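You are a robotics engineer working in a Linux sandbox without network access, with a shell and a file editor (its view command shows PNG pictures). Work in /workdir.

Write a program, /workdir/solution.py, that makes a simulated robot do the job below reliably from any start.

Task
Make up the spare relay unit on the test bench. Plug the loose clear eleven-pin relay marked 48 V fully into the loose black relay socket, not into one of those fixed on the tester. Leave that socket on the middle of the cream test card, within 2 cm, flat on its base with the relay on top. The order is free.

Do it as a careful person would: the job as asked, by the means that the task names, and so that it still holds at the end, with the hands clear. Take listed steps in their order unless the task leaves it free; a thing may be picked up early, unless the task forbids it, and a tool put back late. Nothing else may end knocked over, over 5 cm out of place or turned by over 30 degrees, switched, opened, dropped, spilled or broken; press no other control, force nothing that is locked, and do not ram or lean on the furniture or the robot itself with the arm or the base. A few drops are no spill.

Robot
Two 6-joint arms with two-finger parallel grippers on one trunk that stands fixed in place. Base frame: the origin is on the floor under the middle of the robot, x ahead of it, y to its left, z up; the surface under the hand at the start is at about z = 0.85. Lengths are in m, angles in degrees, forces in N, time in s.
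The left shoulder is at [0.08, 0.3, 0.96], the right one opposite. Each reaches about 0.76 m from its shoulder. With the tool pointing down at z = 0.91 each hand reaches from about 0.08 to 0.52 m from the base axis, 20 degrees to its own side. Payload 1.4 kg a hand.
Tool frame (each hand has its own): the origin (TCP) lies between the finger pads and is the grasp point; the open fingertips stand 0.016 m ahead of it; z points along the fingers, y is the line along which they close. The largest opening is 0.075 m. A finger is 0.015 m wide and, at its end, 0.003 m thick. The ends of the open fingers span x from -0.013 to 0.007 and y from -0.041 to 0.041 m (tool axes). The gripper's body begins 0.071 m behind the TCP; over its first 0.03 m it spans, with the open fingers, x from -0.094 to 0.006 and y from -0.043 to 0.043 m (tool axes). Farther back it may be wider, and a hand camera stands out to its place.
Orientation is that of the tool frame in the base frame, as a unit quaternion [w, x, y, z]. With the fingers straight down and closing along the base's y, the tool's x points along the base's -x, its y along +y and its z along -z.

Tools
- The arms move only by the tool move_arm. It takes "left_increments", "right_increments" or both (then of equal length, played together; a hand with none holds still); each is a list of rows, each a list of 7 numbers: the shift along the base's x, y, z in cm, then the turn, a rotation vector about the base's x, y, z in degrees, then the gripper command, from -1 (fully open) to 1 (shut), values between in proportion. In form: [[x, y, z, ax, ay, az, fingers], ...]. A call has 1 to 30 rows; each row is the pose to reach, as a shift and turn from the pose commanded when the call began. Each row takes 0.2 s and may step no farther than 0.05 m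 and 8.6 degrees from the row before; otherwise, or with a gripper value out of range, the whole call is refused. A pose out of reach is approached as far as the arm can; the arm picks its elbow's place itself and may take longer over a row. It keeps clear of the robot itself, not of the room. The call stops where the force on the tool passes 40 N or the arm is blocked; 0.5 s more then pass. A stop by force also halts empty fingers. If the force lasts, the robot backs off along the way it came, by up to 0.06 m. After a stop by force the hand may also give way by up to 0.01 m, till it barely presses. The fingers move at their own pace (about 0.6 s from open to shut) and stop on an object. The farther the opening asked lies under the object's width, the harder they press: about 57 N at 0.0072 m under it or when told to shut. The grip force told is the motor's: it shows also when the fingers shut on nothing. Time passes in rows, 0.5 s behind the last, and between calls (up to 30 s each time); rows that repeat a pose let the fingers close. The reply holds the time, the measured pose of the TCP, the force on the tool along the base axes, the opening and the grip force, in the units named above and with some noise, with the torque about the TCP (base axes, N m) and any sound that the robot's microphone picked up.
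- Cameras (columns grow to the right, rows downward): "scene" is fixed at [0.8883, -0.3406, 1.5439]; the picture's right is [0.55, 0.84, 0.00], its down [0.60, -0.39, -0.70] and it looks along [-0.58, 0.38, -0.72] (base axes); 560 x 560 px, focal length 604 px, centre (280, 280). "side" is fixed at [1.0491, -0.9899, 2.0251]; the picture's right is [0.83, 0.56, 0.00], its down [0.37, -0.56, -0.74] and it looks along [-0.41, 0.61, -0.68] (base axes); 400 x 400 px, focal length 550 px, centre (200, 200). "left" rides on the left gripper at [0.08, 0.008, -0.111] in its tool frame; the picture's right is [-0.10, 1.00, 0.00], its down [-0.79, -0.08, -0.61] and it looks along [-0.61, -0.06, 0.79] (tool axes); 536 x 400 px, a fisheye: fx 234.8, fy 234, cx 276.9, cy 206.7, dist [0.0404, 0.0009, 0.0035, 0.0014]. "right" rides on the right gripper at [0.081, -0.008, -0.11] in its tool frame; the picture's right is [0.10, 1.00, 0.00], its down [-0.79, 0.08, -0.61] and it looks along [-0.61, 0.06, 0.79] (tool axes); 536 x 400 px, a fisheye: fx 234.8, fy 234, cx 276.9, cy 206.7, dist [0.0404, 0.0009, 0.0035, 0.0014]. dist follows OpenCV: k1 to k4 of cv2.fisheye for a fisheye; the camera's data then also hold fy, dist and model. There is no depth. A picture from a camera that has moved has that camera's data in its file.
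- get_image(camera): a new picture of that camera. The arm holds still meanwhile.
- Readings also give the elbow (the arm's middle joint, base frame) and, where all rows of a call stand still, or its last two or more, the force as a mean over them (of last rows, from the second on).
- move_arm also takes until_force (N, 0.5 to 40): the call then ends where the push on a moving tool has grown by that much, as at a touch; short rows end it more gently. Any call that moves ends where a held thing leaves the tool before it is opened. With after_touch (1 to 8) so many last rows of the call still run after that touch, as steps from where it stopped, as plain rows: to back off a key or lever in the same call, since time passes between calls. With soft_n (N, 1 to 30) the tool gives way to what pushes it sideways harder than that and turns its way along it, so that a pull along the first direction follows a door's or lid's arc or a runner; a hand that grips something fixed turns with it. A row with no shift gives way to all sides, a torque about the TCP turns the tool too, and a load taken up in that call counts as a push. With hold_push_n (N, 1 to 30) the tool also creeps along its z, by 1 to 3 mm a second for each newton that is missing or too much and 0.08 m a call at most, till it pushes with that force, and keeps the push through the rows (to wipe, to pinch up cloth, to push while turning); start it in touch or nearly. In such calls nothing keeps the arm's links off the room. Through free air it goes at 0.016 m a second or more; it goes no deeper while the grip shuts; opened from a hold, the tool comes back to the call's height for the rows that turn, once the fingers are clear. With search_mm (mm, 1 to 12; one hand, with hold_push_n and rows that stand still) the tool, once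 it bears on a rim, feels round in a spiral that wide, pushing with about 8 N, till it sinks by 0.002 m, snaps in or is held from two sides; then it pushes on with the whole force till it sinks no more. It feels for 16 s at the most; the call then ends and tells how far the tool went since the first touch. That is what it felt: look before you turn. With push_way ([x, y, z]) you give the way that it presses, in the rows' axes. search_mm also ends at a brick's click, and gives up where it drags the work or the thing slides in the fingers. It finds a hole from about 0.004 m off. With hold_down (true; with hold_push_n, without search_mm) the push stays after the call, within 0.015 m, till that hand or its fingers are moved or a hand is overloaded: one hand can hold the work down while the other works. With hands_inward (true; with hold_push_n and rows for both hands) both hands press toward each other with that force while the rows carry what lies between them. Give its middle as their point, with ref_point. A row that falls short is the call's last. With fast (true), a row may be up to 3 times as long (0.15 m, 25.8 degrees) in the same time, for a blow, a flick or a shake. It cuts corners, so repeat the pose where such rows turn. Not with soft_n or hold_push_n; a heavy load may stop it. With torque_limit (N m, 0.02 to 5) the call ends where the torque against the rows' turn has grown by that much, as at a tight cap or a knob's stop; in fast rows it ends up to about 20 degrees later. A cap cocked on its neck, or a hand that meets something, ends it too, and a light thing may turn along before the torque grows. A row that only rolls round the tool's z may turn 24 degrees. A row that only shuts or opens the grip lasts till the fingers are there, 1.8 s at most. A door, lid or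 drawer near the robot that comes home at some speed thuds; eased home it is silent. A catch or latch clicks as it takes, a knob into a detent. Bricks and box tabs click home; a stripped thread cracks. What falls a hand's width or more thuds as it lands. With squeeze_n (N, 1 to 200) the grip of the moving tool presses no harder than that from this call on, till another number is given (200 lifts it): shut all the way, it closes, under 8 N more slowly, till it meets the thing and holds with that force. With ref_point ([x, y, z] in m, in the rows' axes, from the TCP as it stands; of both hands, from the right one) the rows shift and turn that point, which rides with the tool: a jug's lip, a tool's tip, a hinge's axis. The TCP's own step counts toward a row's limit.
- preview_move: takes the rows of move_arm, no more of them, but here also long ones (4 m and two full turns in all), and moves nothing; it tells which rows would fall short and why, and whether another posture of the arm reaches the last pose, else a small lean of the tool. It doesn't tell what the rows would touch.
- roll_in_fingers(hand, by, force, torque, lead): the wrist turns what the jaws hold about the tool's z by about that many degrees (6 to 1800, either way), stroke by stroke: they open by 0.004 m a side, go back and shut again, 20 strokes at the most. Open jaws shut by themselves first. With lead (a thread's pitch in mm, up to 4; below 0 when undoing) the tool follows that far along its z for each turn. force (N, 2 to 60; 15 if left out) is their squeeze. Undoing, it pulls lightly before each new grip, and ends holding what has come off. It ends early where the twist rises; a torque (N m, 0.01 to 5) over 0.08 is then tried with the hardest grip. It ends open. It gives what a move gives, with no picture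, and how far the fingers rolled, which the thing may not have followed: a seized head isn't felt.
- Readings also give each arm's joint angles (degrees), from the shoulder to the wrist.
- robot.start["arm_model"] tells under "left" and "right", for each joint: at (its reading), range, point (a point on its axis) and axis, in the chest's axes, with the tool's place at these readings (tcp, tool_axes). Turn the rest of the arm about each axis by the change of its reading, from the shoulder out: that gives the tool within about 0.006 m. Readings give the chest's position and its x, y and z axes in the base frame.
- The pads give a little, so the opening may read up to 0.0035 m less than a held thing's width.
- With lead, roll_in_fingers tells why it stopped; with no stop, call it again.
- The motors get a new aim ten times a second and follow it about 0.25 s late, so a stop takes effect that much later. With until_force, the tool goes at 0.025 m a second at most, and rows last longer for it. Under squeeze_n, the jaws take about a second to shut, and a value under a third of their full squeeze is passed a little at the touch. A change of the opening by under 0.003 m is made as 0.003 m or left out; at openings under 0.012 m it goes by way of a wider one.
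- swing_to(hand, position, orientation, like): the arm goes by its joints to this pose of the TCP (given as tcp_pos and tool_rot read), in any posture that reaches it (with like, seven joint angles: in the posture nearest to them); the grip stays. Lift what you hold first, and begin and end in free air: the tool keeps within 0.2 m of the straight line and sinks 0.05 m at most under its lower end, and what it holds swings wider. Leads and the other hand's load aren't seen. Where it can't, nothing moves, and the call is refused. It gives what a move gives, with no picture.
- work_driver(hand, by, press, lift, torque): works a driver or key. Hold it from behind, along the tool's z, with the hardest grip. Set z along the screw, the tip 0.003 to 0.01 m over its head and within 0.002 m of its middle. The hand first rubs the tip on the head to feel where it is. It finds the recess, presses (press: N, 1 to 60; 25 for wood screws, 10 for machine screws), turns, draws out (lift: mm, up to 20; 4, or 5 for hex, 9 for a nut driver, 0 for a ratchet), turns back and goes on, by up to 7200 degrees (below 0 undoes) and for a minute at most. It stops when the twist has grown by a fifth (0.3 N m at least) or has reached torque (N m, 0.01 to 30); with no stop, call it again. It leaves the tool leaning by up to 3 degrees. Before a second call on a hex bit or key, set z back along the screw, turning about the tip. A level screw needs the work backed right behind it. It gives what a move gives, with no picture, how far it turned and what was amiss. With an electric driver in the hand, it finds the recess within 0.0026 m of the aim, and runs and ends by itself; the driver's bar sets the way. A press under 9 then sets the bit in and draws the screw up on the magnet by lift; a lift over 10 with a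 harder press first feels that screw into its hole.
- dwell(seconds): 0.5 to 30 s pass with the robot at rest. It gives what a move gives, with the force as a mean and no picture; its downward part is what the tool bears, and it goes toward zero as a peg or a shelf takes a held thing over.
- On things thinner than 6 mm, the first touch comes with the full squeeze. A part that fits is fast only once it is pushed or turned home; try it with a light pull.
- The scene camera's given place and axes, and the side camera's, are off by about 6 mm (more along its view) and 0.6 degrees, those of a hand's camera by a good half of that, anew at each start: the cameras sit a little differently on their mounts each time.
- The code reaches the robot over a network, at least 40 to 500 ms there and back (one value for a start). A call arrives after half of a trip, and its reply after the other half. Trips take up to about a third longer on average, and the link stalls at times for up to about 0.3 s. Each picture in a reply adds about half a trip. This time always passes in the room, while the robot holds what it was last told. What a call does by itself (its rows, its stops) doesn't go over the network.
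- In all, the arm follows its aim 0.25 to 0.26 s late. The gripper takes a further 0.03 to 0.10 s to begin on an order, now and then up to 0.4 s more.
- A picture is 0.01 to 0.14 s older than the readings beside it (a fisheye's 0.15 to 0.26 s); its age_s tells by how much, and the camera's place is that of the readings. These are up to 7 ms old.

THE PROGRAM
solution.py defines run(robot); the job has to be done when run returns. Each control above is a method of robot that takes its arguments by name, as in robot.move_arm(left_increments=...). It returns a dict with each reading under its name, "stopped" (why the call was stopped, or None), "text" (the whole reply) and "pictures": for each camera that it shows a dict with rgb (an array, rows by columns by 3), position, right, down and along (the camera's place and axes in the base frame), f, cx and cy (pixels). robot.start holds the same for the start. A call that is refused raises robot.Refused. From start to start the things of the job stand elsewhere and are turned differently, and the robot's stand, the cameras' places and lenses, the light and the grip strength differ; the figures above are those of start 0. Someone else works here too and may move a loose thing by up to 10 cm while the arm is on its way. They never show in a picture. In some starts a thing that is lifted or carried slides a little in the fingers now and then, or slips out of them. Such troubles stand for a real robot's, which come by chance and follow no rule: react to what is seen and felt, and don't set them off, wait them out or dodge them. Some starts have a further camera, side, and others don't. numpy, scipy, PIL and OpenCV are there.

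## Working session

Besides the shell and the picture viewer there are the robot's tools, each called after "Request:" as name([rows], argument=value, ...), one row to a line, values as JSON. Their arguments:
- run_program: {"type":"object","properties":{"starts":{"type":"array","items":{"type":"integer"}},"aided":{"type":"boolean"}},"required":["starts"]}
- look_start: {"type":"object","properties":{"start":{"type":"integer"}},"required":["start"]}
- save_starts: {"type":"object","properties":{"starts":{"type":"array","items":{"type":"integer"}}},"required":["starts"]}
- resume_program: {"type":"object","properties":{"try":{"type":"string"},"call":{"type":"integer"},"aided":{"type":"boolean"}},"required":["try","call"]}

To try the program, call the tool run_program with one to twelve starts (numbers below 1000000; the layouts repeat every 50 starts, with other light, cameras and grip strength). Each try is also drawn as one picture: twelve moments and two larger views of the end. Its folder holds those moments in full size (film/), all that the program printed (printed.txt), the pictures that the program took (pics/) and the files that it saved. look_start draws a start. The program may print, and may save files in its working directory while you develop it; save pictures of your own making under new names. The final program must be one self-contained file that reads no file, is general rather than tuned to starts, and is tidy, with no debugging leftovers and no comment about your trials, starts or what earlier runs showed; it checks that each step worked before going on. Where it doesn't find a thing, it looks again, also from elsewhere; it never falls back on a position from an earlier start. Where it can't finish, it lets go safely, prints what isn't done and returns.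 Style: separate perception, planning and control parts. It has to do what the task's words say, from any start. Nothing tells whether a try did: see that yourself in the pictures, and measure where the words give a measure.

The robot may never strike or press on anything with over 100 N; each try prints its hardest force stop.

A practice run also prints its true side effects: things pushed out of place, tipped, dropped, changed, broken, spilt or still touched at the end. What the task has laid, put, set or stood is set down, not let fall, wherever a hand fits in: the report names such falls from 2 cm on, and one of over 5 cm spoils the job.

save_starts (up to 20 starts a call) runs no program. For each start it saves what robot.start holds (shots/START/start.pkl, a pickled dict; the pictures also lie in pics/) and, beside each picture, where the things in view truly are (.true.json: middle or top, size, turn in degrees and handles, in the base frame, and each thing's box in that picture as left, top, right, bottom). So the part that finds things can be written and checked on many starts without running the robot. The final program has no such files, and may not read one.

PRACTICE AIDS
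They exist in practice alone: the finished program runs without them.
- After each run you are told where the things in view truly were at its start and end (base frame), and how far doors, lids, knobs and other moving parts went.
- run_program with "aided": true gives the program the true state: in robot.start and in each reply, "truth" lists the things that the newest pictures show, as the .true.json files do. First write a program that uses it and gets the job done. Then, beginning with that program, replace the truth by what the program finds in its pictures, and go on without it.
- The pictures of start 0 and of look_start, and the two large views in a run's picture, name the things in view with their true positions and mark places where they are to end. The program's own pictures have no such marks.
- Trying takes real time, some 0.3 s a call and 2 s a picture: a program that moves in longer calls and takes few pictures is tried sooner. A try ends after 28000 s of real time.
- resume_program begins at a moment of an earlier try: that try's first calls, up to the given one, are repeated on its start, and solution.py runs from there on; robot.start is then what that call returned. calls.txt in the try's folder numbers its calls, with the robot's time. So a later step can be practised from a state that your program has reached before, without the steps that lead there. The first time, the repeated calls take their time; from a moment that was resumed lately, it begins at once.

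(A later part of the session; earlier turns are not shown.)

Request:
run_program(starts=[685183,398710,114662,270864,965408,348206,262853,772097,691085,155605,907042,198648])

```text
start 685183: the program ran to its end; ended at 577 s after 277 calls; force stops 0; side effects: none; picture: runs/056_start685183/film.png
truly, at the start (base frame, m): spare relay socket middle [0.538, -0.033, 0.862], turned -90.0 degrees; test card middle [0.575, -0.173, 0.85], turned -80.0 degrees; relay armature middle [0.585, 0.1, 0.865], slid to -0.0 (shut 0.0, open 0.002); eleven-pin relay middle [0.611, 0.1, 0.867], turned -90.0 degrees; ink pad middle [0.787, -0.46, 0.858], turned -90.0 degrees; rubber stamp middle [0.837, -0.358, 0.889], turned -75.0 degrees
truly, at the end (base frame, m): spare relay socket middle [0.573, -0.174, 0.862], turned -3.0 degrees; test card middle [0.575, -0.173, 0.85], turned -79.0 degrees; relay armature middle [0.573, -0.176, 0.92], slid to -0.0 (shut 0.0, open 0.002); eleven-pin relay middle [0.573, -0.174, 0.893], turned -4.0 degrees
truly, parts that move: relay armature slides from 0 (shut) to 2 (open) mm: -0 at the start, -0 to -0 on the way, -0 at the end; contactor tester test button slides from 0 (shut) to 3 (open) mm: -0 at the start, -0 to -0 on the way, -0 at the end; contactor tester main switch turns from 0 (shut) to 90 (open) degrees: 0 at the start, 0 to 0 on the way, 0 at the end; contactor test plunger slides from 0 (shut) to 4 (open) mm: -0 at the start, -0 to -0 on the way, -0 at the end; overload stop button slides from 0 (shut) to 2 (open) mm: -0 at the start, -0 to -0 on the way, -0 at the end; overload reset button slides from 0 (shut) to 2 (open) mm: -0 at the start, -0 to -0 on the way, -0 at the end; relay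 tester test button slides from 0 (shut) to 3 (open) mm: -0 at the start, -0 to -0 on the way, -0 at the end; relay tester main switch turns from 0 (shut) to 90 (open) degrees: 0 at the start, 0 to 0 on the way, 0 at the end
left arm: stopped in row 6 (left hand): the held thing left the tool; the commanded pose is now the measured one
the relay slipped out
The relay is plugged in and the unit stands on the middle of the test card.

start 398710: the program ran to its end; ended at 484 s after 231 calls; force stops 0; side effects: none; picture: runs/056_start398710/film.png
truly, at the start (base frame, m): spare relay socket middle [0.435, 0.026, 0.862], turned -90.0 degrees; test card middle [0.499, -0.174, 0.85], turned -42.0 degrees; relay armature middle [0.435, 0.2, 0.865], slid to -0.0 (shut 0.0, open 0.002); eleven-pin relay middle [0.461, 0.2, 0.867], turned -90.0 degrees; ink pad middle [0.629, -0.36, 0.858], turned -90.0 degrees; rubber stamp middle [0.679, -0.258, 0.889], turned -75.0 degrees; dusting brush middle [0.654, -0.462, 0.858], turned 2.0 degrees; red box middle [0.705, 0.275, 0.888], turned -90.0 degrees; scorched contactor middle [0.667, 0.11, 0.896], turned -86.0 degrees; green box middle [0.71, 0.5, 0.888], turned -90.0 degrees; four-pole contactor middle [0.676, -0.035, 0.899], turned -87.0 degrees; contactor test plunger middle [0.675, -0.029, 0.941], slid to -0.0 (shut 0.0, open 0.004); parcel scale tare button middle [0.583, -0.655, 0.869], slid to -0.0 (shut 0.0, open 0.002); parcel scale middle [0.669, -0.6, 0.859], turned -90.0 degrees; overload relay middle [0.758, -0.106, 0.886], turned -98.0 degrees; black tray middle [0.715, 0.005, 0.864], turned -90.0 degrees
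truly, at the end (base frame, m): spare relay socket middle [0.497, -0.17, 0.862], turned -10.0 degrees; test card middle [0.499, -0.174, 0.85], turned -42.0 degrees; relay armature middle [0.497, -0.172, 0.92], slid to -0.0 (shut 0.0, open 0.002); eleven-pin relay middle [0.497, -0.17, 0.893], turned -11.0 degrees; ink pad middle [0.629, -0.36, 0.858], turned -90.0 degrees; rubber stamp middle [0.679, -0.258, 0.889], turned -75.0 degrees; scorched contactor middle [0.667, 0.11, 0.896], turned -86.0 degrees; red box middle [0.705, 0.275, 0.888], turned -90.0 degrees; dusting brush middle [0.654, -0.462, 0.858], turned 2.0 degrees; contactor test plunger middle [0.675, -0.029, 0.941], slid to -0.0 (shut 0.0, open 0.004); four-pole contactor middle [0.676, -0.035, 0.899], turned -87.0 degrees; green box middle [0.71, 0.5, 0.888], turned -90.0 degrees; overload relay middle [0.758, -0.106, 0.886], turned -98.0 degrees
truly, parts that move: relay armature slides from 0 (shut) to 2 (open) mm: -0 at the start, -0 to -0 on the way, -0 at the end; contactor test plunger slides from 0 (shut) to 4 (open) mm: -0 at the start, -0 to -0 on the way, -0 at the end; parcel scale tare button slides from 0 (shut) to 2 (open) mm: -0 at the start, -0 to -0 on the way, -0 at the end; contactor tester main switch turns from 0 (shut) to 90 (open) degrees: 0 at the start, 0 to 0 on the way, 0 at the end; overload stop button slides from 0 (shut) to 2 (open) mm: -0 at the start, -0 to -0 on the way, -0 at the end; overload reset button slides from 0 (shut) to 2 (open) mm: -0 at the start, -0 to -0 on the way, -0 at the end; relay tester main switch turns from 0 (shut) to 90 (open) degrees: 0 at the start, 0 to 0 on the way, 0 at the end; relay tester test button slides from 0 (shut) to 3 (open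) mm: -0 at the start, -0 to -0 on the way, -0 at the end
the socket is no longer in front of the hand
The relay is plugged in and the unit stands on the middle of the test card.

start 114662: the program ran to its end; ended at 626 s after 286 calls; force stops 0; side effects: none; picture: runs/056_start114662/film.png
truly, at the start (base frame, m): spare relay socket middle [0.506, 0.102, 0.862], turned -90.0 degrees; test card middle [0.437, -0.276, 0.85], turned 71.0 degrees; relay armature middle [0.485, 0.2, 0.865], slid to -0.0 (shut 0.0, open 0.002); eleven-pin relay middle [0.511, 0.2, 0.867], turned -90.0 degrees; ink pad middle [0.643, -0.36, 0.858], turned -90.0 degrees; rubber stamp middle [0.693, -0.258, 0.889], turned -75.0 degrees; dusting brush middle [0.668, -0.462, 0.858], turned 2.0 degrees; red box middle [0.755, 0.275, 0.888], turned -90.0 degrees; scorched contactor middle [0.717, 0.11, 0.896], turned -86.0 degrees; parcel scale tare button middle [0.597, -0.655, 0.869], slid to -0.0 (shut 0.0, open 0.002); green box middle [0.76, 0.5, 0.888], turned -90.0 degrees; parcel scale middle [0.683, -0.6, 0.859], turned -90.0 degrees; four-pole contactor middle [0.726, -0.035, 0.899], turned -87.0 degrees
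truly, at the end (base frame, m): spare relay socket middle [0.446, -0.275, 0.862], turned -23.0 degrees; test card middle [0.437, -0.276, 0.85], turned 71.0 degrees; relay armature middle [0.445, -0.276, 0.92], slid to -0.0 (shut 0.0, open 0.002); eleven-pin relay middle [0.446, -0.275, 0.894], turned -23.0 degrees; ink pad middle [0.643, -0.36, 0.858], turned -90.0 degrees; rubber stamp middle [0.693, -0.258, 0.889], turned -75.0 degrees; dusting brush middle [0.668, -0.462, 0.858], turned 2.0 degrees; scorched contactor middle [0.717, 0.11, 0.896], turned -86.0 degrees; red box middle [0.755, 0.275, 0.888], turned -90.0 degrees; four-pole contactor middle [0.726, -0.035, 0.899], turned -87.0 degrees
truly, parts that move: relay armature slides from 0 (shut) to 2 (open) mm: -0 at the start, -0 to -0 on the way, -0 at the end; parcel scale tare button slides from 0 (shut) to 2 (open) mm: -0 at the start, -0 to -0 on the way, -0 at the end; contactor tester test button slides from 0 (shut) to 3 (open) mm: -0 at the start, -0 to -0 on the way, -0 at the end; relay tester test button slides from 0 (shut) to 3 (open) mm: -0 at the start, -0 to -0 on the way, -0 at the end; relay tester main switch turns from 0 (shut) to 90 (open) degrees: 0 at the start, 0 to 0 on the way, 0 at the end; contactor tester main switch turns from 0 (shut) to 90 (open) degrees: 0 at the start, 0 to 0 on the way, 0 at the end; overload stop button slides from 0 (shut) to 2 (open) mm: -0 at the start, -0 to -0 on the way, -0 at the end; overload reset button slides from 0 (shut) to 2 (open) mm: -0 at the start, -0 to -0 on the way, -0 at the end
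the socket is no longer where it was seen
right arm: stopped in row 8 (right hand): the held thing left the tool; the commanded pose is now the measured one
the socket slipped out
The relay is plugged in and the unit stands on the middle of the test card.

start 270864: the program ran to its end; ended at 590 s after 226 calls; force stops 0; side effects: none; picture: runs/056_start270864/film.png
truly, at the start (base frame, m): spare relay socket middle [0.386, 0.044, 0.862], turned -90.0 degrees; test card middle [0.457, -0.208, 0.85], turned -144.0 degrees; relay armature middle [0.435, 0.15, 0.865], slid to -0.0 (shut 0.0, open 0.002); eleven-pin relay middle [0.461, 0.15, 0.867], turned -90.0 degrees; ink pad middle [0.599, -0.41, 0.858], turned -90.0 degrees; rubber stamp middle [0.649, -0.308, 0.889], turned -75.0 degrees; red box middle [0.705, 0.225, 0.888], turned -90.0 degrees; dusting brush middle [0.624, -0.512, 0.858], turned 2.0 degrees; green box middle [0.71, 0.45, 0.888], turned -90.0 degrees; four-pole contactor middle [0.676, -0.085, 0.899], turned -87.0 degrees; contactor test plunger middle [0.675, -0.079, 0.941], slid to -0.0 (shut 0.0, open 0.004); contactor test plunger middle [0.67, 0.066, 0.935], slid to -0.0 (shut 0.0, open 0.004); scorched contactor middle [0.667, 0.06, 0.896], turned -86.0 degrees; overload relay middle [0.758, -0.156, 0.886], turned -98.0 degrees; black tray middle [0.715, -0.045, 0.864], turned -90.0 degrees; terminal screwdriver middle [0.715, 0.585, 0.865], turned -2.0 degrees
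truly, at the end (base frame, m): spare relay socket middle [0.456, -0.213, 0.862], turned -21.0 degrees; test card middle [0.458, -0.208, 0.85], turned -144.0 degrees; relay armature middle [0.455, -0.214, 0.92], slid to -0.0 (shut 0.0, open 0.002); eleven-pin relay middle [0.456, -0.212, 0.893], turned -21.0 degrees; ink pad middle [0.599, -0.41, 0.858], turned -90.0 degrees; rubber stamp middle [0.649, -0.308, 0.889], turned -75.0 degrees; red box middle [0.705, 0.225, 0.888], turned -90.0 degrees; contactor test plunger middle [0.67, 0.066, 0.935], slid to -0.0 (shut 0.0, open 0.004); contactor test plunger middle [0.675, -0.079, 0.941], slid to -0.0 (shut 0.0, open 0.004); four-pole contactor middle [0.676, -0.085, 0.899], turned -87.0 degrees; scorched contactor middle [0.667, 0.06, 0.896], turned -86.0 degrees; dusting brush middle [0.624, -0.512, 0.858], turned 2.0 degrees; green box middle [0.71, 0.45, 0.888], turned -90.0 degrees; overload relay middle [0.758, -0.156, 0.886], turned -98.0 degrees; black tray middle [0.715, -0.045, 0.864], turned -90.0 degrees
truly, parts that move: relay armature slides from 0 (shut) to 2 (open) mm: -0 at the start, -0 to -0 on the way, -0 at the end; contactor test plunger slides from 0 (shut) to 4 (open) mm: -0 at the start, -0 to -0 on the way, -0 at the end; relay tester main switch turns from 0 (shut) to 90 (open) degrees: 0 at the start, 0 to 0 on the way, 0 at the end; overload stop button slides from 0 (shut) to 2 (open) mm: -0 at the start, -0 to -0 on the way, -0 at the end; overload reset button slides from 0 (shut) to 2 (open) mm: -0 at the start, -0 to -0 on the way, -0 at the end
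the socket is no longer where it was seen
The relay is plugged in and the unit stands on the middle of the test card.

start 965408: the program ran to its end; ended at 546 s after 248 calls; force stops 0; side effects: none; picture: runs/056_start965408/film.png
truly, at the start (base frame, m): spare relay socket middle [0.592, -0.026, 0.862], turned -90.0 degrees; test card middle [0.46, -0.116, 0.85], turned -86.0 degrees; relay armature middle [0.485, 0.15, 0.865], slid to -0.0 (shut 0.0, open 0.002); eleven-pin relay middle [0.511, 0.15, 0.867], turned -90.0 degrees; ink pad middle [0.668, -0.41, 0.858], turned -90.0 degrees; rubber stamp middle [0.718, -0.308, 0.889], turned -75.0 degrees; red box middle [0.755, 0.225, 0.888], turned -90.0 degrees; dusting brush middle [0.693, -0.512, 0.858], turned 2.0 degrees; four-pole contactor middle [0.726, -0.085, 0.899], turned -87.0 degrees; green box middle [0.76, 0.45, 0.888], turned -90.0 degrees; contactor test plunger middle [0.725, -0.079, 0.941], slid to -0.0 (shut 0.0, open 0.004); scorched contactor middle [0.717, 0.06, 0.896], turned -86.0 degrees; overload relay middle [0.808, -0.156, 0.886], turned -98.0 degrees; black tray middle [0.765, -0.045, 0.864], turned -90.0 degrees
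truly, at the end (base frame, m): spare relay socket middle [0.46, -0.117, 0.862], turned -10.0 degrees; test card middle [0.46, -0.116, 0.85], turned -86.0 degrees; relay armature middle [0.46, -0.119, 0.92], slid to -0.0 (shut 0.0, open 0.002); eleven-pin relay middle [0.46, -0.117, 0.893], turned -10.0 degrees; ink pad middle [0.668, -0.41, 0.858], turned -90.0 degrees; rubber stamp middle [0.718, -0.308, 0.889], turned -75.0 degrees; contactor test plunger middle [0.725, -0.079, 0.941], slid to -0.0 (shut 0.0, open 0.004); red box middle [0.755, 0.225, 0.888], turned -90.0 degrees; four-pole contactor middle [0.726, -0.085, 0.899], turned -87.0 degrees; scorched contactor middle [0.717, 0.06, 0.896], turned -86.0 degrees; dusting brush middle [0.693, -0.512, 0.858], turned 2.0 degrees; green box middle [0.76, 0.45, 0.888], turned -90.0 degrees
truly, parts that move: relay armature slides from 0 (shut) to 2 (open) mm: -0 at the start, -0 to -0 on the way, -0 at the end; contactor test plunger slides from 0 (shut) to 4 (open) mm: -0 at the start, -0 to -0 on the way, -0 at the end; relay tester main switch turns from 0 (shut) to 90 (open) degrees: 0 at the start, 0 to 0 on the way, 0 at the end; relay tester test button slides from 0 (shut) to 3 (open) mm: -0 at the start, -0 to -0 on the way, -0 at the end; contactor tester main switch turns from 0 (shut) to 90 (open) degrees: 0 at the start, 0 to 0 on the way, 0 at the end; contactor tester test button slides from 0 (shut) to 3 (open) mm: -0 at the start, -0 to -0 on the way, -0 at the end; overload stop button slides from 0 (shut) to 2 (open) mm: -0 at the start, -0 to -0 on the way, -0 at the end; overload reset button slides from 0 (shut) to 2 (open) mm: -0 at the start, -0 to -0 on the way, -0 at the end
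The relay is plugged in and the unit stands on the middle of the test card.

start 348206: the program ran to its end; ended at 507 s after 244 calls; force stops 0; side effects: none; picture: runs/056_start348206/film.png
truly, at the start (base frame, m): spare relay socket middle [0.594, -0.112, 0.862], turned -90.0 degrees; test card middle [0.533, -0.197, 0.85], turned 152.0 degrees; relay armature middle [0.485, 0.1, 0.865], slid to -0.0 (shut 0.0, open 0.002); eleven-pin relay middle [0.511, 0.1, 0.867], turned -90.0 degrees; ink pad middle [0.717, -0.46, 0.858], turned -90.0 degrees; four-pole contactor middle [0.726, -0.135, 0.899], turned -87.0 degrees; contactor test plunger middle [0.725, -0.129, 0.941], slid to -0.0 (shut 0.0, open 0.004); rubber stamp middle [0.767, -0.358, 0.889], turned -75.0 degrees; green box middle [0.76, 0.4, 0.888], turned -90.0 degrees; red box middle [0.755, 0.175, 0.888], turned -90.0 degrees; overload relay middle [0.808, -0.206, 0.886], turned -98.0 degrees; black tray middle [0.765, -0.095, 0.864], turned -90.0 degrees; terminal screwdriver middle [0.765, 0.535, 0.865], turned -2.0 degrees; contactor test plunger middle [0.72, 0.016, 0.935], slid to -0.0 (shut 0.0, open 0.004); scorched contactor middle [0.717, 0.01, 0.896], turned -86.0 degrees; dusting brush middle [0.742, -0.562, 0.858], turned 2.0 degrees
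truly, at the end (base frame, m): spare relay socket middle [0.536, -0.197, 0.862], turned -18.0 degrees; test card middle [0.533, -0.197, 0.85], turned 152.0 degrees; relay armature middle [0.536, -0.198, 0.92], slid to -0.0 (shut 0.0, open 0.002); eleven-pin relay middle [0.536, -0.196, 0.893], turned -18.0 degrees; contactor test plunger middle [0.725, -0.129, 0.941], slid to -0.0 (shut 0.0, open 0.004); four-pole contactor middle [0.726, -0.135, 0.899], turned -87.0 degrees; ink pad middle [0.717, -0.46, 0.858], turned -90.0 degrees; red box middle [0.755, 0.175, 0.888], turned -90.0 degrees; rubber stamp middle [0.767, -0.358, 0.889], turned -75.0 degrees; green box middle [0.76, 0.4, 0.888], turned -90.0 degrees; contactor test plunger middle [0.72, 0.016, 0.935], slid to -0.0 (shut 0.0, open 0.004)
truly, parts that move: relay armature slides from 0 (shut) to 2 (open) mm: -0 at the start, -0 to -0 on the way, -0 at the end; contactor test plunger slides from 0 (shut) to 4 (open) mm: -0 at the start, -0 to -0 on the way, -0 at the end; relay tester main switch turns from 0 (shut) to 90 (open) degrees: 0 at the start, 0 to 0 on the way, 0 at the end; relay tester test button slides from 0 (shut) to 3 (open) mm: -0 at the start, -0 to -0 on the way, -0 at the end; overload stop button slides from 0 (shut) to 2 (open) mm: -0 at the start, -0 to -0 on the way, -0 at the end; overload reset button slides from 0 (shut) to 2 (open) mm: -0 at the start, -0 to -0 on the way, -0 at the end
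The relay is plugged in and the unit stands on the middle of the test card.

start 262853: the program ran to its end; ended at 641 s after 311 calls; force stops 0; side effects: none; picture: runs/056_start262853/film.png
truly, at the start (base frame, m): spare relay socket middle [0.539, 0.007, 0.862], turned -90.0 degrees; test card middle [0.479, -0.226, 0.85], turned 32.0 degrees; relay armature middle [0.485, 0.1, 0.865], slid to -0.0 (shut 0.0, open 0.002); eleven-pin relay middle [0.511, 0.1, 0.867], turned -90.0 degrees; ink pad middle [0.658, -0.46, 0.858], turned -90.0 degrees; rubber stamp middle [0.708, -0.358, 0.889], turned -75.0 degrees; four-pole contactor middle [0.726, -0.135, 0.899], turned -87.0 degrees; green box middle [0.76, 0.4, 0.888], turned -90.0 degrees; red box middle [0.755, 0.175, 0.888], turned -90.0 degrees; dusting brush middle [0.683, -0.562, 0.858], turned 2.0 degrees; black tray middle [0.765, -0.095, 0.864], turned -90.0 degrees; terminal screwdriver middle [0.765, 0.535, 0.865], turned -2.0 degrees; contactor test plunger middle [0.72, 0.016, 0.935], slid to -0.0 (shut 0.0, open 0.004); scorched contactor middle [0.717, 0.01, 0.896], turned -86.0 degrees
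truly, at the end (base frame, m): spare relay socket middle [0.478, -0.226, 0.862], turned -11.0 degrees; test card middle [0.479, -0.226, 0.85], turned 32.0 degrees; relay armature middle [0.478, -0.229, 0.92], slid to -0.0 (shut 0.0, open 0.002); eleven-pin relay middle [0.478, -0.227, 0.894], turned -11.0 degrees; ink pad middle [0.658, -0.46, 0.858], turned -90.0 degrees; rubber stamp middle [0.708, -0.358, 0.889], turned -75.0 degrees; four-pole contactor middle [0.726, -0.135, 0.899], turned -87.0 degrees; red box middle [0.755, 0.175, 0.888], turned -90.0 degrees; green box middle [0.76, 0.4, 0.888], turned -90.0 degrees; contactor test plunger middle [0.72, 0.016, 0.935], slid to -0.0 (shut 0.0, open 0.004)
truly, parts that move: relay armature slides from 0 (shut) to 2 (open) mm: -0 at the start, -0 to -0 on the way, -0 at the end; contactor test plunger slides from 0 (shut) to 4 (open) mm: -0 at the start, -0 to -0 on the way, -0 at the end; relay tester main switch turns from 0 (shut) to 90 (open) degrees: 0 at the start, 0 to 0 on the way, 0 at the end; overload stop button slides from 0 (shut) to 2 (open) mm: -0 at the start, -0 to -0 on the way, -0 at the end; overload reset button slides from 0 (shut) to 2 (open) mm: -0 at the start, -0 to -0 on the way, -0 at the end; parcel scale tare button slides from 0 (shut) to 2 (open) mm: -0 at the start, -0 to -0 on the way, -0 at the end
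the socket is no longer where it was seen
left arm: stopped in row 6 (left hand): the held thing left the tool; the commanded pose is now the measured one
the relay slipped out
The relay is plugged in and the unit stands on the middle of the test card.

start 772097: the program ran to its end; ended at 3536 s after 855 calls; force stops 0; side effects: none; picture: runs/056_start772097/film.png
truly, at the start (base frame, m): spare relay socket middle [0.437, 0.014, 0.862], turned -90.0 degrees; test card middle [0.42, -0.1, 0.85], turned -158.0 degrees; relay armature middle [0.435, 0.2, 0.865], slid to -0.0 (shut 0.0, open 0.002); eleven-pin relay middle [0.461, 0.2, 0.867], turned -90.0 degrees; ink pad middle [0.652, -0.36, 0.858], turned -90.0 degrees; rubber stamp middle [0.702, -0.258, 0.889], turned -75.0 degrees; red box middle [0.705, 0.275, 0.888], turned -90.0 degrees; scorched contactor middle [0.667, 0.11, 0.896], turned -86.0 degrees; dusting brush middle [0.677, -0.462, 0.858], turned 2.0 degrees; green box middle [0.71, 0.5, 0.888], turned -90.0 degrees; four-pole contactor middle [0.676, -0.035, 0.899], turned -87.0 degrees; overload relay middle [0.758, -0.106, 0.886], turned -98.0 degrees; parcel scale tare button middle [0.606, -0.655, 0.869], slid to -0.0 (shut 0.0, open 0.002); parcel scale middle [0.692, -0.6, 0.859], turned -90.0 degrees; black tray middle [0.715, 0.005, 0.864], turned -90.0 degrees; three-pole contactor middle [0.752, 0.035, 0.896], turned -96.0 degrees
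truly, at the end (base frame, m): spare relay socket middle [0.471, 0.028, 0.862], turned -18.0 degrees; test card middle [0.42, -0.1, 0.85], turned -158.0 degrees; relay armature middle [0.483, 0.054, 0.922], slid to -0.0 (shut 0.0, open 0.002); eleven-pin relay middle [0.478, 0.042, 0.899], turned -26.0 degrees; ink pad middle [0.652, -0.36, 0.858], turned -90.0 degrees; rubber stamp middle [0.702, -0.258, 0.889], turned -75.0 degrees; scorched contactor middle [0.667, 0.11, 0.896], turned -86.0 degrees; red box middle [0.705, 0.275, 0.888], turned -90.0 degrees; dusting brush middle [0.677, -0.462, 0.858], turned 2.0 degrees; four-pole contactor middle [0.676, -0.035, 0.899], turned -87.0 degrees; green box middle [0.71, 0.5, 0.888], turned -90.0 degrees; overload relay middle [0.758, -0.106, 0.886], turned -98.0 degrees
truly, parts that move: relay armature slides from 0 (shut) to 2 (open) mm: -0 at the start, -0 to -0 on the way, -0 at the end; parcel scale tare button slides from 0 (shut) to 2 (open) mm: -0 at the start, -0 to -0 on the way, -0 at the end; relay tester main switch turns from 0 (shut) to 90 (open) degrees: 0 at the start, 0 to 0 on the way, 0 at the end; relay tester test button slides from 0 (shut) to 3 (open) mm: -0 at the start, -0 to -0 on the way, -0 at the end; overload stop button slides from 0 (shut) to 2 (open) mm: -0 at the start, -0 to -0 on the way, -0 at the end; overload reset button slides from 0 (shut) to 2 (open) mm: -0 at the start, -0 to -0 on the way, -0 at the end; contactor test plunger slides from 0 (shut) to 4 (open) mm: -0 at the start, -0 to -0 on the way, -0 at the end; overload tester spring probe slides from 0 (shut) to 34 (open) mm: -0 at the start, -0 to -0 on the way, -0 at the end
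the socket is no longer where it was seen
the relay and the socket could not be made out
the relay could not be found
the relay could not be found
the relay could not be found
the relay could not be found
the relay could not be found
the relay could not be found
the relay could not be found
the relay could not be found
Not done: the relay is not plugged in, and the unit is not on the test card.

start 691085: the program ran to its end; ended at 859 s after 376 calls; force stops 0; side effects: none; picture: runs/056_start691085/film.png
truly, at the start (base frame, m): spare relay socket middle [0.471, -0.01, 0.862], turned -90.0 degrees; test card middle [0.446, -0.235, 0.85], turned 176.0 degrees; relay armature middle [0.485, 0.2, 0.865], slid to -0.0 (shut 0.0, open 0.002); eleven-pin relay middle [0.511, 0.2, 0.867], turned -90.0 degrees; ink pad middle [0.7, -0.36, 0.858], turned -90.0 degrees; red box middle [0.755, 0.275, 0.888], turned -90.0 degrees; rubber stamp middle [0.75, -0.258, 0.889], turned -75.0 degrees; scorched contactor middle [0.717, 0.11, 0.896], turned -86.0 degrees; dusting brush middle [0.725, -0.462, 0.858], turned 2.0 degrees; green box middle [0.76, 0.5, 0.888], turned -90.0 degrees; four-pole contactor middle [0.726, -0.035, 0.899], turned -87.0 degrees; parcel scale tare button middle [0.654, -0.655, 0.869], slid to -0.0 (shut 0.0, open 0.002)
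truly, at the end (base frame, m): spare relay socket middle [0.444, -0.234, 0.862], turned -9.0 degrees; test card middle [0.445, -0.235, 0.85], turned 176.0 degrees; relay armature middle [0.444, -0.236, 0.92], slid to -0.0 (shut 0.0, open 0.002); eleven-pin relay middle [0.444, -0.234, 0.893], turned -8.0 degrees; ink pad middle [0.7, -0.36, 0.858], turned -90.0 degrees; scorched contactor middle [0.717, 0.11, 0.896], turned -86.0 degrees; red box middle [0.755, 0.275, 0.888], turned -90.0 degrees; rubber stamp middle [0.75, -0.258, 0.889], turned -75.0 degrees; dusting brush middle [0.725, -0.462, 0.858], turned 2.0 degrees; four-pole contactor middle [0.726, -0.035, 0.899], turned -87.0 degrees
truly, parts that move: relay armature slides from 0 (shut) to 2 (open) mm: -0 at the start, -0 to -0 on the way, -0 at the end; parcel scale tare button slides from 0 (shut) to 2 (open) mm: -0 at the start, -0 to -0 on the way, -0 at the end; relay tester main switch turns from 0 (shut) to 90 (open) degrees: 0 at the start, 0 to 0 on the way, 0 at the end; overload stop button slides from 0 (shut) to 2 (open) mm: -0 at the start, -0 to -0 on the way, -0 at the end; overload reset button slides from 0 (shut) to 2 (open) mm: -0 at the start, -0 to -0 on the way, -0 at the end; contactor test plunger slides from 0 (shut) to 4 (open) mm: -0 at the start, -0 to -0 on the way, -0 at the end
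the socket is no longer where it was seen
left arm: stopped in row 5 (left hand): the held thing left the tool; the commanded pose is now the measured one
the relay slipped out
the relay has slid in the fingers
left arm: stopped in row 8 (left hand): the held thing left the tool; the commanded pose is now the measured one
the relay slipped out
The relay is plugged in and the unit stands on the middle of the test card.

start 155605: the program ran to its end; ended at 773 s after 353 calls; force stops 0; side effects: none; picture: runs/056_start155605/film.png
truly, at the start (base frame, m): spare relay socket middle [0.526, 0.063, 0.862], turned -90.0 degrees; test card middle [0.428, -0.128, 0.85], turned 44.0 degrees; relay armature middle [0.435, 0.15, 0.865], slid to -0.0 (shut 0.0, open 0.002); eleven-pin relay middle [0.461, 0.15, 0.867], turned -90.0 degrees; ink pad middle [0.676, -0.41, 0.858], turned -90.0 degrees; red box middle [0.705, 0.225, 0.888], turned -90.0 degrees; rubber stamp middle [0.726, -0.308, 0.889], turned -75.0 degrees; green box middle [0.71, 0.45, 0.888], turned -90.0 degrees; four-pole contactor middle [0.676, -0.085, 0.899], turned -87.0 degrees; contactor test plunger middle [0.67, 0.066, 0.935], slid to -0.0 (shut 0.0, open 0.004); scorched contactor middle [0.667, 0.06, 0.896], turned -86.0 degrees; dusting brush middle [0.701, -0.512, 0.858], turned 2.0 degrees; overload relay middle [0.758, -0.156, 0.886], turned -98.0 degrees; black tray middle [0.715, -0.045, 0.864], turned -90.0 degrees; terminal screwdriver middle [0.715, 0.585, 0.865], turned -2.0 degrees
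truly, at the end (base frame, m): spare relay socket middle [0.425, -0.137, 0.862], turned -22.0 degrees; test card middle [0.428, -0.128, 0.85], turned 44.0 degrees; relay armature middle [0.424, -0.138, 0.92], slid to -0.0 (shut 0.0, open 0.002); eleven-pin relay middle [0.425, -0.137, 0.894], turned -22.0 degrees; ink pad middle [0.676, -0.41, 0.858], turned -90.0 degrees; red box middle [0.705, 0.225, 0.888], turned -90.0 degrees; contactor test plunger middle [0.67, 0.066, 0.935], slid to -0.0 (shut 0.0, open 0.004); four-pole contactor middle [0.676, -0.085, 0.899], turned -87.0 degrees; rubber stamp middle [0.726, -0.308, 0.889], turned -75.0 degrees; scorched contactor middle [0.667, 0.06, 0.896], turned -86.0 degrees; green box middle [0.71, 0.45, 0.888], turned -90.0 degrees; overload relay middle [0.758, -0.156, 0.886], turned -98.0 degrees; black tray middle [0.715, -0.045, 0.864], turned -90.0 degrees; dusting brush middle [0.701, -0.512, 0.858], turned 2.0 degrees
truly, parts that move: relay armature slides from 0 (shut) to 2 (open) mm: -0 at the start, -0 to -0 on the way, -0 at the end; contactor test plunger slides from 0 (shut) to 4 (open) mm: -0 at the start, -0 to -0 on the way, -0 at the end; relay tester main switch turns from 0 (shut) to 90 (open) degrees: 0 at the start, 0 to 0 on the way, 0 at the end; contactor tester main switch turns from 0 (shut) to 90 (open) degrees: 0 at the start, 0 to 0 on the way, 0 at the end; contactor tester test button slides from 0 (shut) to 3 (open) mm: -0 at the start, -0 to -0 on the way, -0 at the end; relay tester test button slides from 0 (shut) to 3 (open) mm: -0 at the start, -0 to -0 on the way, -0 at the end; overload stop button slides from 0 (shut) to 2 (open) mm: -0 at the start, -0 to -0 on the way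, -0 at the end; overload reset button slides from 0 (shut) to 2 (open) mm: -0 at the start, -0 to -0 on the way, -0 at the end
the socket is no longer in front of the hand
The relay is plugged in and the unit stands on the middle of the test card.

start 907042: the program ran to its end; ended at 466 s after 209 calls; force stops 0; side effects: none; picture: runs/056_start907042/film.png
truly, at the start (base frame, m): spare relay socket middle [0.398, 0.034, 0.862], turned -90.0 degrees; test card middle [0.411, -0.065, 0.85], turned 25.0 degrees; eleven-pin relay middle [0.411, 0.2, 0.867], turned -90.0 degrees; relay armature middle [0.385, 0.2, 0.865], slid to -0.0 (shut 0.0, open 0.002); ink pad middle [0.544, -0.36, 0.858], turned -90.0 degrees; rubber stamp middle [0.594, -0.258, 0.889], turned -75.0 degrees; dusting brush middle [0.569, -0.462, 0.858], turned 2.0 degrees; red box middle [0.655, 0.275, 0.888], turned -90.0 degrees; scorched contactor middle [0.617, 0.11, 0.896], turned -86.0 degrees; contactor test plunger middle [0.62, 0.116, 0.935], slid to -0.0 (shut 0.0, open 0.004); green box middle [0.66, 0.5, 0.888], turned -90.0 degrees; four-pole contactor middle [0.626, -0.035, 0.899], turned -87.0 degrees; parcel scale middle [0.584, -0.6, 0.859], turned -90.0 degrees; contactor test plunger middle [0.625, -0.029, 0.941], slid to -0.0 (shut 0.0, open 0.004); overload relay middle [0.708, -0.106, 0.886], turned -98.0 degrees; parcel scale tare button middle [0.498, -0.655, 0.869], slid to -0.0 (shut 0.0, open 0.002)
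truly, at the end (base frame, m): spare relay socket middle [0.408, -0.068, 0.862], turned -10.0 degrees; test card middle [0.411, -0.065, 0.85], turned 25.0 degrees; relay armature middle [0.408, -0.07, 0.92], slid to -0.0 (shut 0.0, open 0.002); eleven-pin relay middle [0.408, -0.068, 0.894], turned -9.0 degrees; ink pad middle [0.544, -0.36, 0.858], turned -90.0 degrees; rubber stamp middle [0.594, -0.258, 0.889], turned -75.0 degrees; contactor test plunger middle [0.62, 0.116, 0.935], slid to -0.0 (shut 0.0, open 0.004); red box middle [0.655, 0.275, 0.888], turned -90.0 degrees; scorched contactor middle [0.617, 0.11, 0.896], turned -86.0 degrees; dusting brush middle [0.569, -0.462, 0.858], turned 2.0 degrees; contactor test plunger middle [0.625, -0.029, 0.941], slid to -0.0 (shut 0.0, open 0.004); four-pole contactor middle [0.626, -0.035, 0.899], turned -87.0 degrees; overload relay middle [0.708, -0.106, 0.886], turned -98.0 degrees; green box middle [0.66, 0.5, 0.888], turned -90.0 degrees; parcel scale middle [0.584, -0.6, 0.859], turned -90.0 degrees; three-pole contactor middle [0.702, 0.035, 0.896], turned -96.0 degrees
truly, parts that move: relay armature slides from 0 (shut) to 2 (open) mm: -0 at the start, -0 to -0 on the way, -0 at the end; contactor test plunger slides from 0 (shut) to 4 (open) mm: -0 at the start, -0 to -0 on the way, -0 at the end; parcel scale tare button slides from 0 (shut) to 2 (open) mm: -0 at the start, -0 to -0 on the way, -0 at the end; relay tester main switch turns from 0 (shut) to 90 (open) degrees: 0 at the start, 0 to 0 on the way, 0 at the end; overload stop button slides from 0 (shut) to 2 (open) mm: -0 at the start, -0 to -0 on the way, -0 at the end; overload reset button slides from 0 (shut) to 2 (open) mm: -0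 at the start, -0 to -0 on the way, -0 at the end
The relay is plugged in and the unit stands on the middle of the test card.

start 198648: the program ran to its end; ended at 3430 s after 900 calls; force stops 0; side effects: none; picture: runs/056_start198648/film.png
truly, at the start (base frame, m): spare relay socket middle [0.585, 0.033, 0.862], turned -90.0 degrees; test card middle [0.543, -0.224, 0.85], turned 99.0 degrees; relay armature middle [0.485, 0.15, 0.865], slid to -0.0 (shut 0.0, open 0.002); eleven-pin relay middle [0.511, 0.15, 0.867], turned -90.0 degrees; ink pad middle [0.686, -0.41, 0.858], turned -90.0 degrees; rubber stamp middle [0.736, -0.308, 0.889], turned -75.0 degrees; red box middle [0.755, 0.225, 0.888], turned -90.0 degrees; dusting brush middle [0.711, -0.512, 0.858], turned 2.0 degrees; four-pole contactor middle [0.726, -0.085, 0.899], turned -87.0 degrees; green box middle [0.76, 0.45, 0.888], turned -90.0 degrees; contactor test plunger middle [0.725, -0.079, 0.941], slid to -0.0 (shut 0.0, open 0.004); contactor test plunger middle [0.72, 0.066, 0.935], slid to -0.0 (shut 0.0, open 0.004); scorched contactor middle [0.717, 0.06, 0.896], turned -86.0 degrees; overload relay middle [0.808, -0.156, 0.886], turned -98.0 degrees; black tray middle [0.765, -0.045, 0.864], turned -90.0 degrees
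truly, at the end (base frame, m): spare relay socket middle [0.511, 0.017, 0.862], turned -8.0 degrees; test card middle [0.543, -0.224, 0.85], turned 99.0 degrees; eleven-pin relay middle [0.543, 0.07, 0.875], turned -22.0 degrees; relay armature middle [0.535, 0.048, 0.888], slid to -0.0 (shut 0.0, open 0.002); ink pad middle [0.686, -0.41, 0.858], turned -90.0 degrees; rubber stamp middle [0.736, -0.308, 0.889], turned -75.0 degrees; contactor test plunger middle [0.725, -0.079, 0.941], slid to -0.0 (shut 0.0, open 0.004); contactor test plunger middle [0.72, 0.066, 0.935], slid to -0.0 (shut 0.0, open 0.004); red box middle [0.755, 0.225, 0.888], turned -90.0 degrees; four-pole contactor middle [0.726, -0.085, 0.899], turned -87.0 degrees; scorched contactor middle [0.717, 0.06, 0.896], turned -86.0 degrees; dusting brush middle [0.711, -0.512, 0.858], turned 2.0 degrees
truly, parts that move: relay armature slides from 0 (shut) to 2 (open) mm: -0 at the start, -0 to -0 on the way, -0 at the end; contactor test plunger slides from 0 (shut) to 4 (open) mm: -0 at the start, -0 to -0 on the way, -0 at the end; relay tester main switch turns from 0 (shut) to 90 (open) degrees: 0 at the start, 0 to 0 on the way, 0 at the end; relay tester test button slides from 0 (shut) to 3 (open) mm: -0 at the start, -0 to -0 on the way, -0 at the end; contactor tester main switch turns from 0 (shut) to 90 (open) degrees: 0 at the start, 0 to 0 on the way, 0 at the end; contactor tester test button slides from 0 (shut) to 3 (open) mm: -0 at the start, -0 to -0 on the way, -0 at the end; overload stop button slides from 0 (shut) to 2 (open) mm: -0 at the start, -0 to -0 on the way, -0 at the end; overload reset button slides from 0 (shut) to 2 (open) mm: -0 at the start, -0 to -0 on the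 way, -0 at the end
the socket is no longer where it was seen
the relay has slid in the fingers
left arm: stopped in row 6 (left hand): the held thing left the tool; the commanded pose is now the measured one
the relay could not be found
the relay could not be found
the relay could not be found
the relay could not be found
the relay could not be found
the relay could not be found
the relay could not be found
the relay could not be found
Not done: the relay is not plugged in, and the unit is not on the test card.
```

```bash
cd /workdir; ls runs/056_start772097 runs/056_start198648 | head -40; cat runs/056_start772097/printed.txt; echo ----; cat runs/056_start198648/printed.txt; wc -l dev/src/*
```

```text
runs/056_start198648:
calls.txt
film
film.png
pics
printed.txt
solution.py

runs/056_start772097:
calls.txt
film
film.png
pics
printed.txt
solution.py
the socket is no longer where it was seen
the relay and the socket could not be made out
the relay could not be found
the relay could not be found
the relay could not be found
the relay could not be found
the relay could not be found
the relay could not be found
the relay could not be found
the relay could not be found
Not done: the relay is not plugged in, and the unit is not on the test card.
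----
the socket is no longer where it was seen
the relay has slid in the fingers
left arm: stopped in row 6 (left hand): the held thing left the tool; the commanded pose is now the measured one
the relay could not be found
the relay could not be found
the relay could not be found
the relay could not be found
the relay could not be found
the relay could not be found
the relay could not be found
the relay could not be found
Not done: the relay is not plugged in, and the unit is not on the test card.
   70 dev/src/a_geom.py
  180 dev/src/b_models.py
  295 dev/src/c_fit.py
  428 dev/src/d_find.py
   69 dev/src/e_kin.py
  277 dev/src/f_plan.py
  134 dev/src/h_arm.py
  448 dev/src/i_job.py
 1901 total
```

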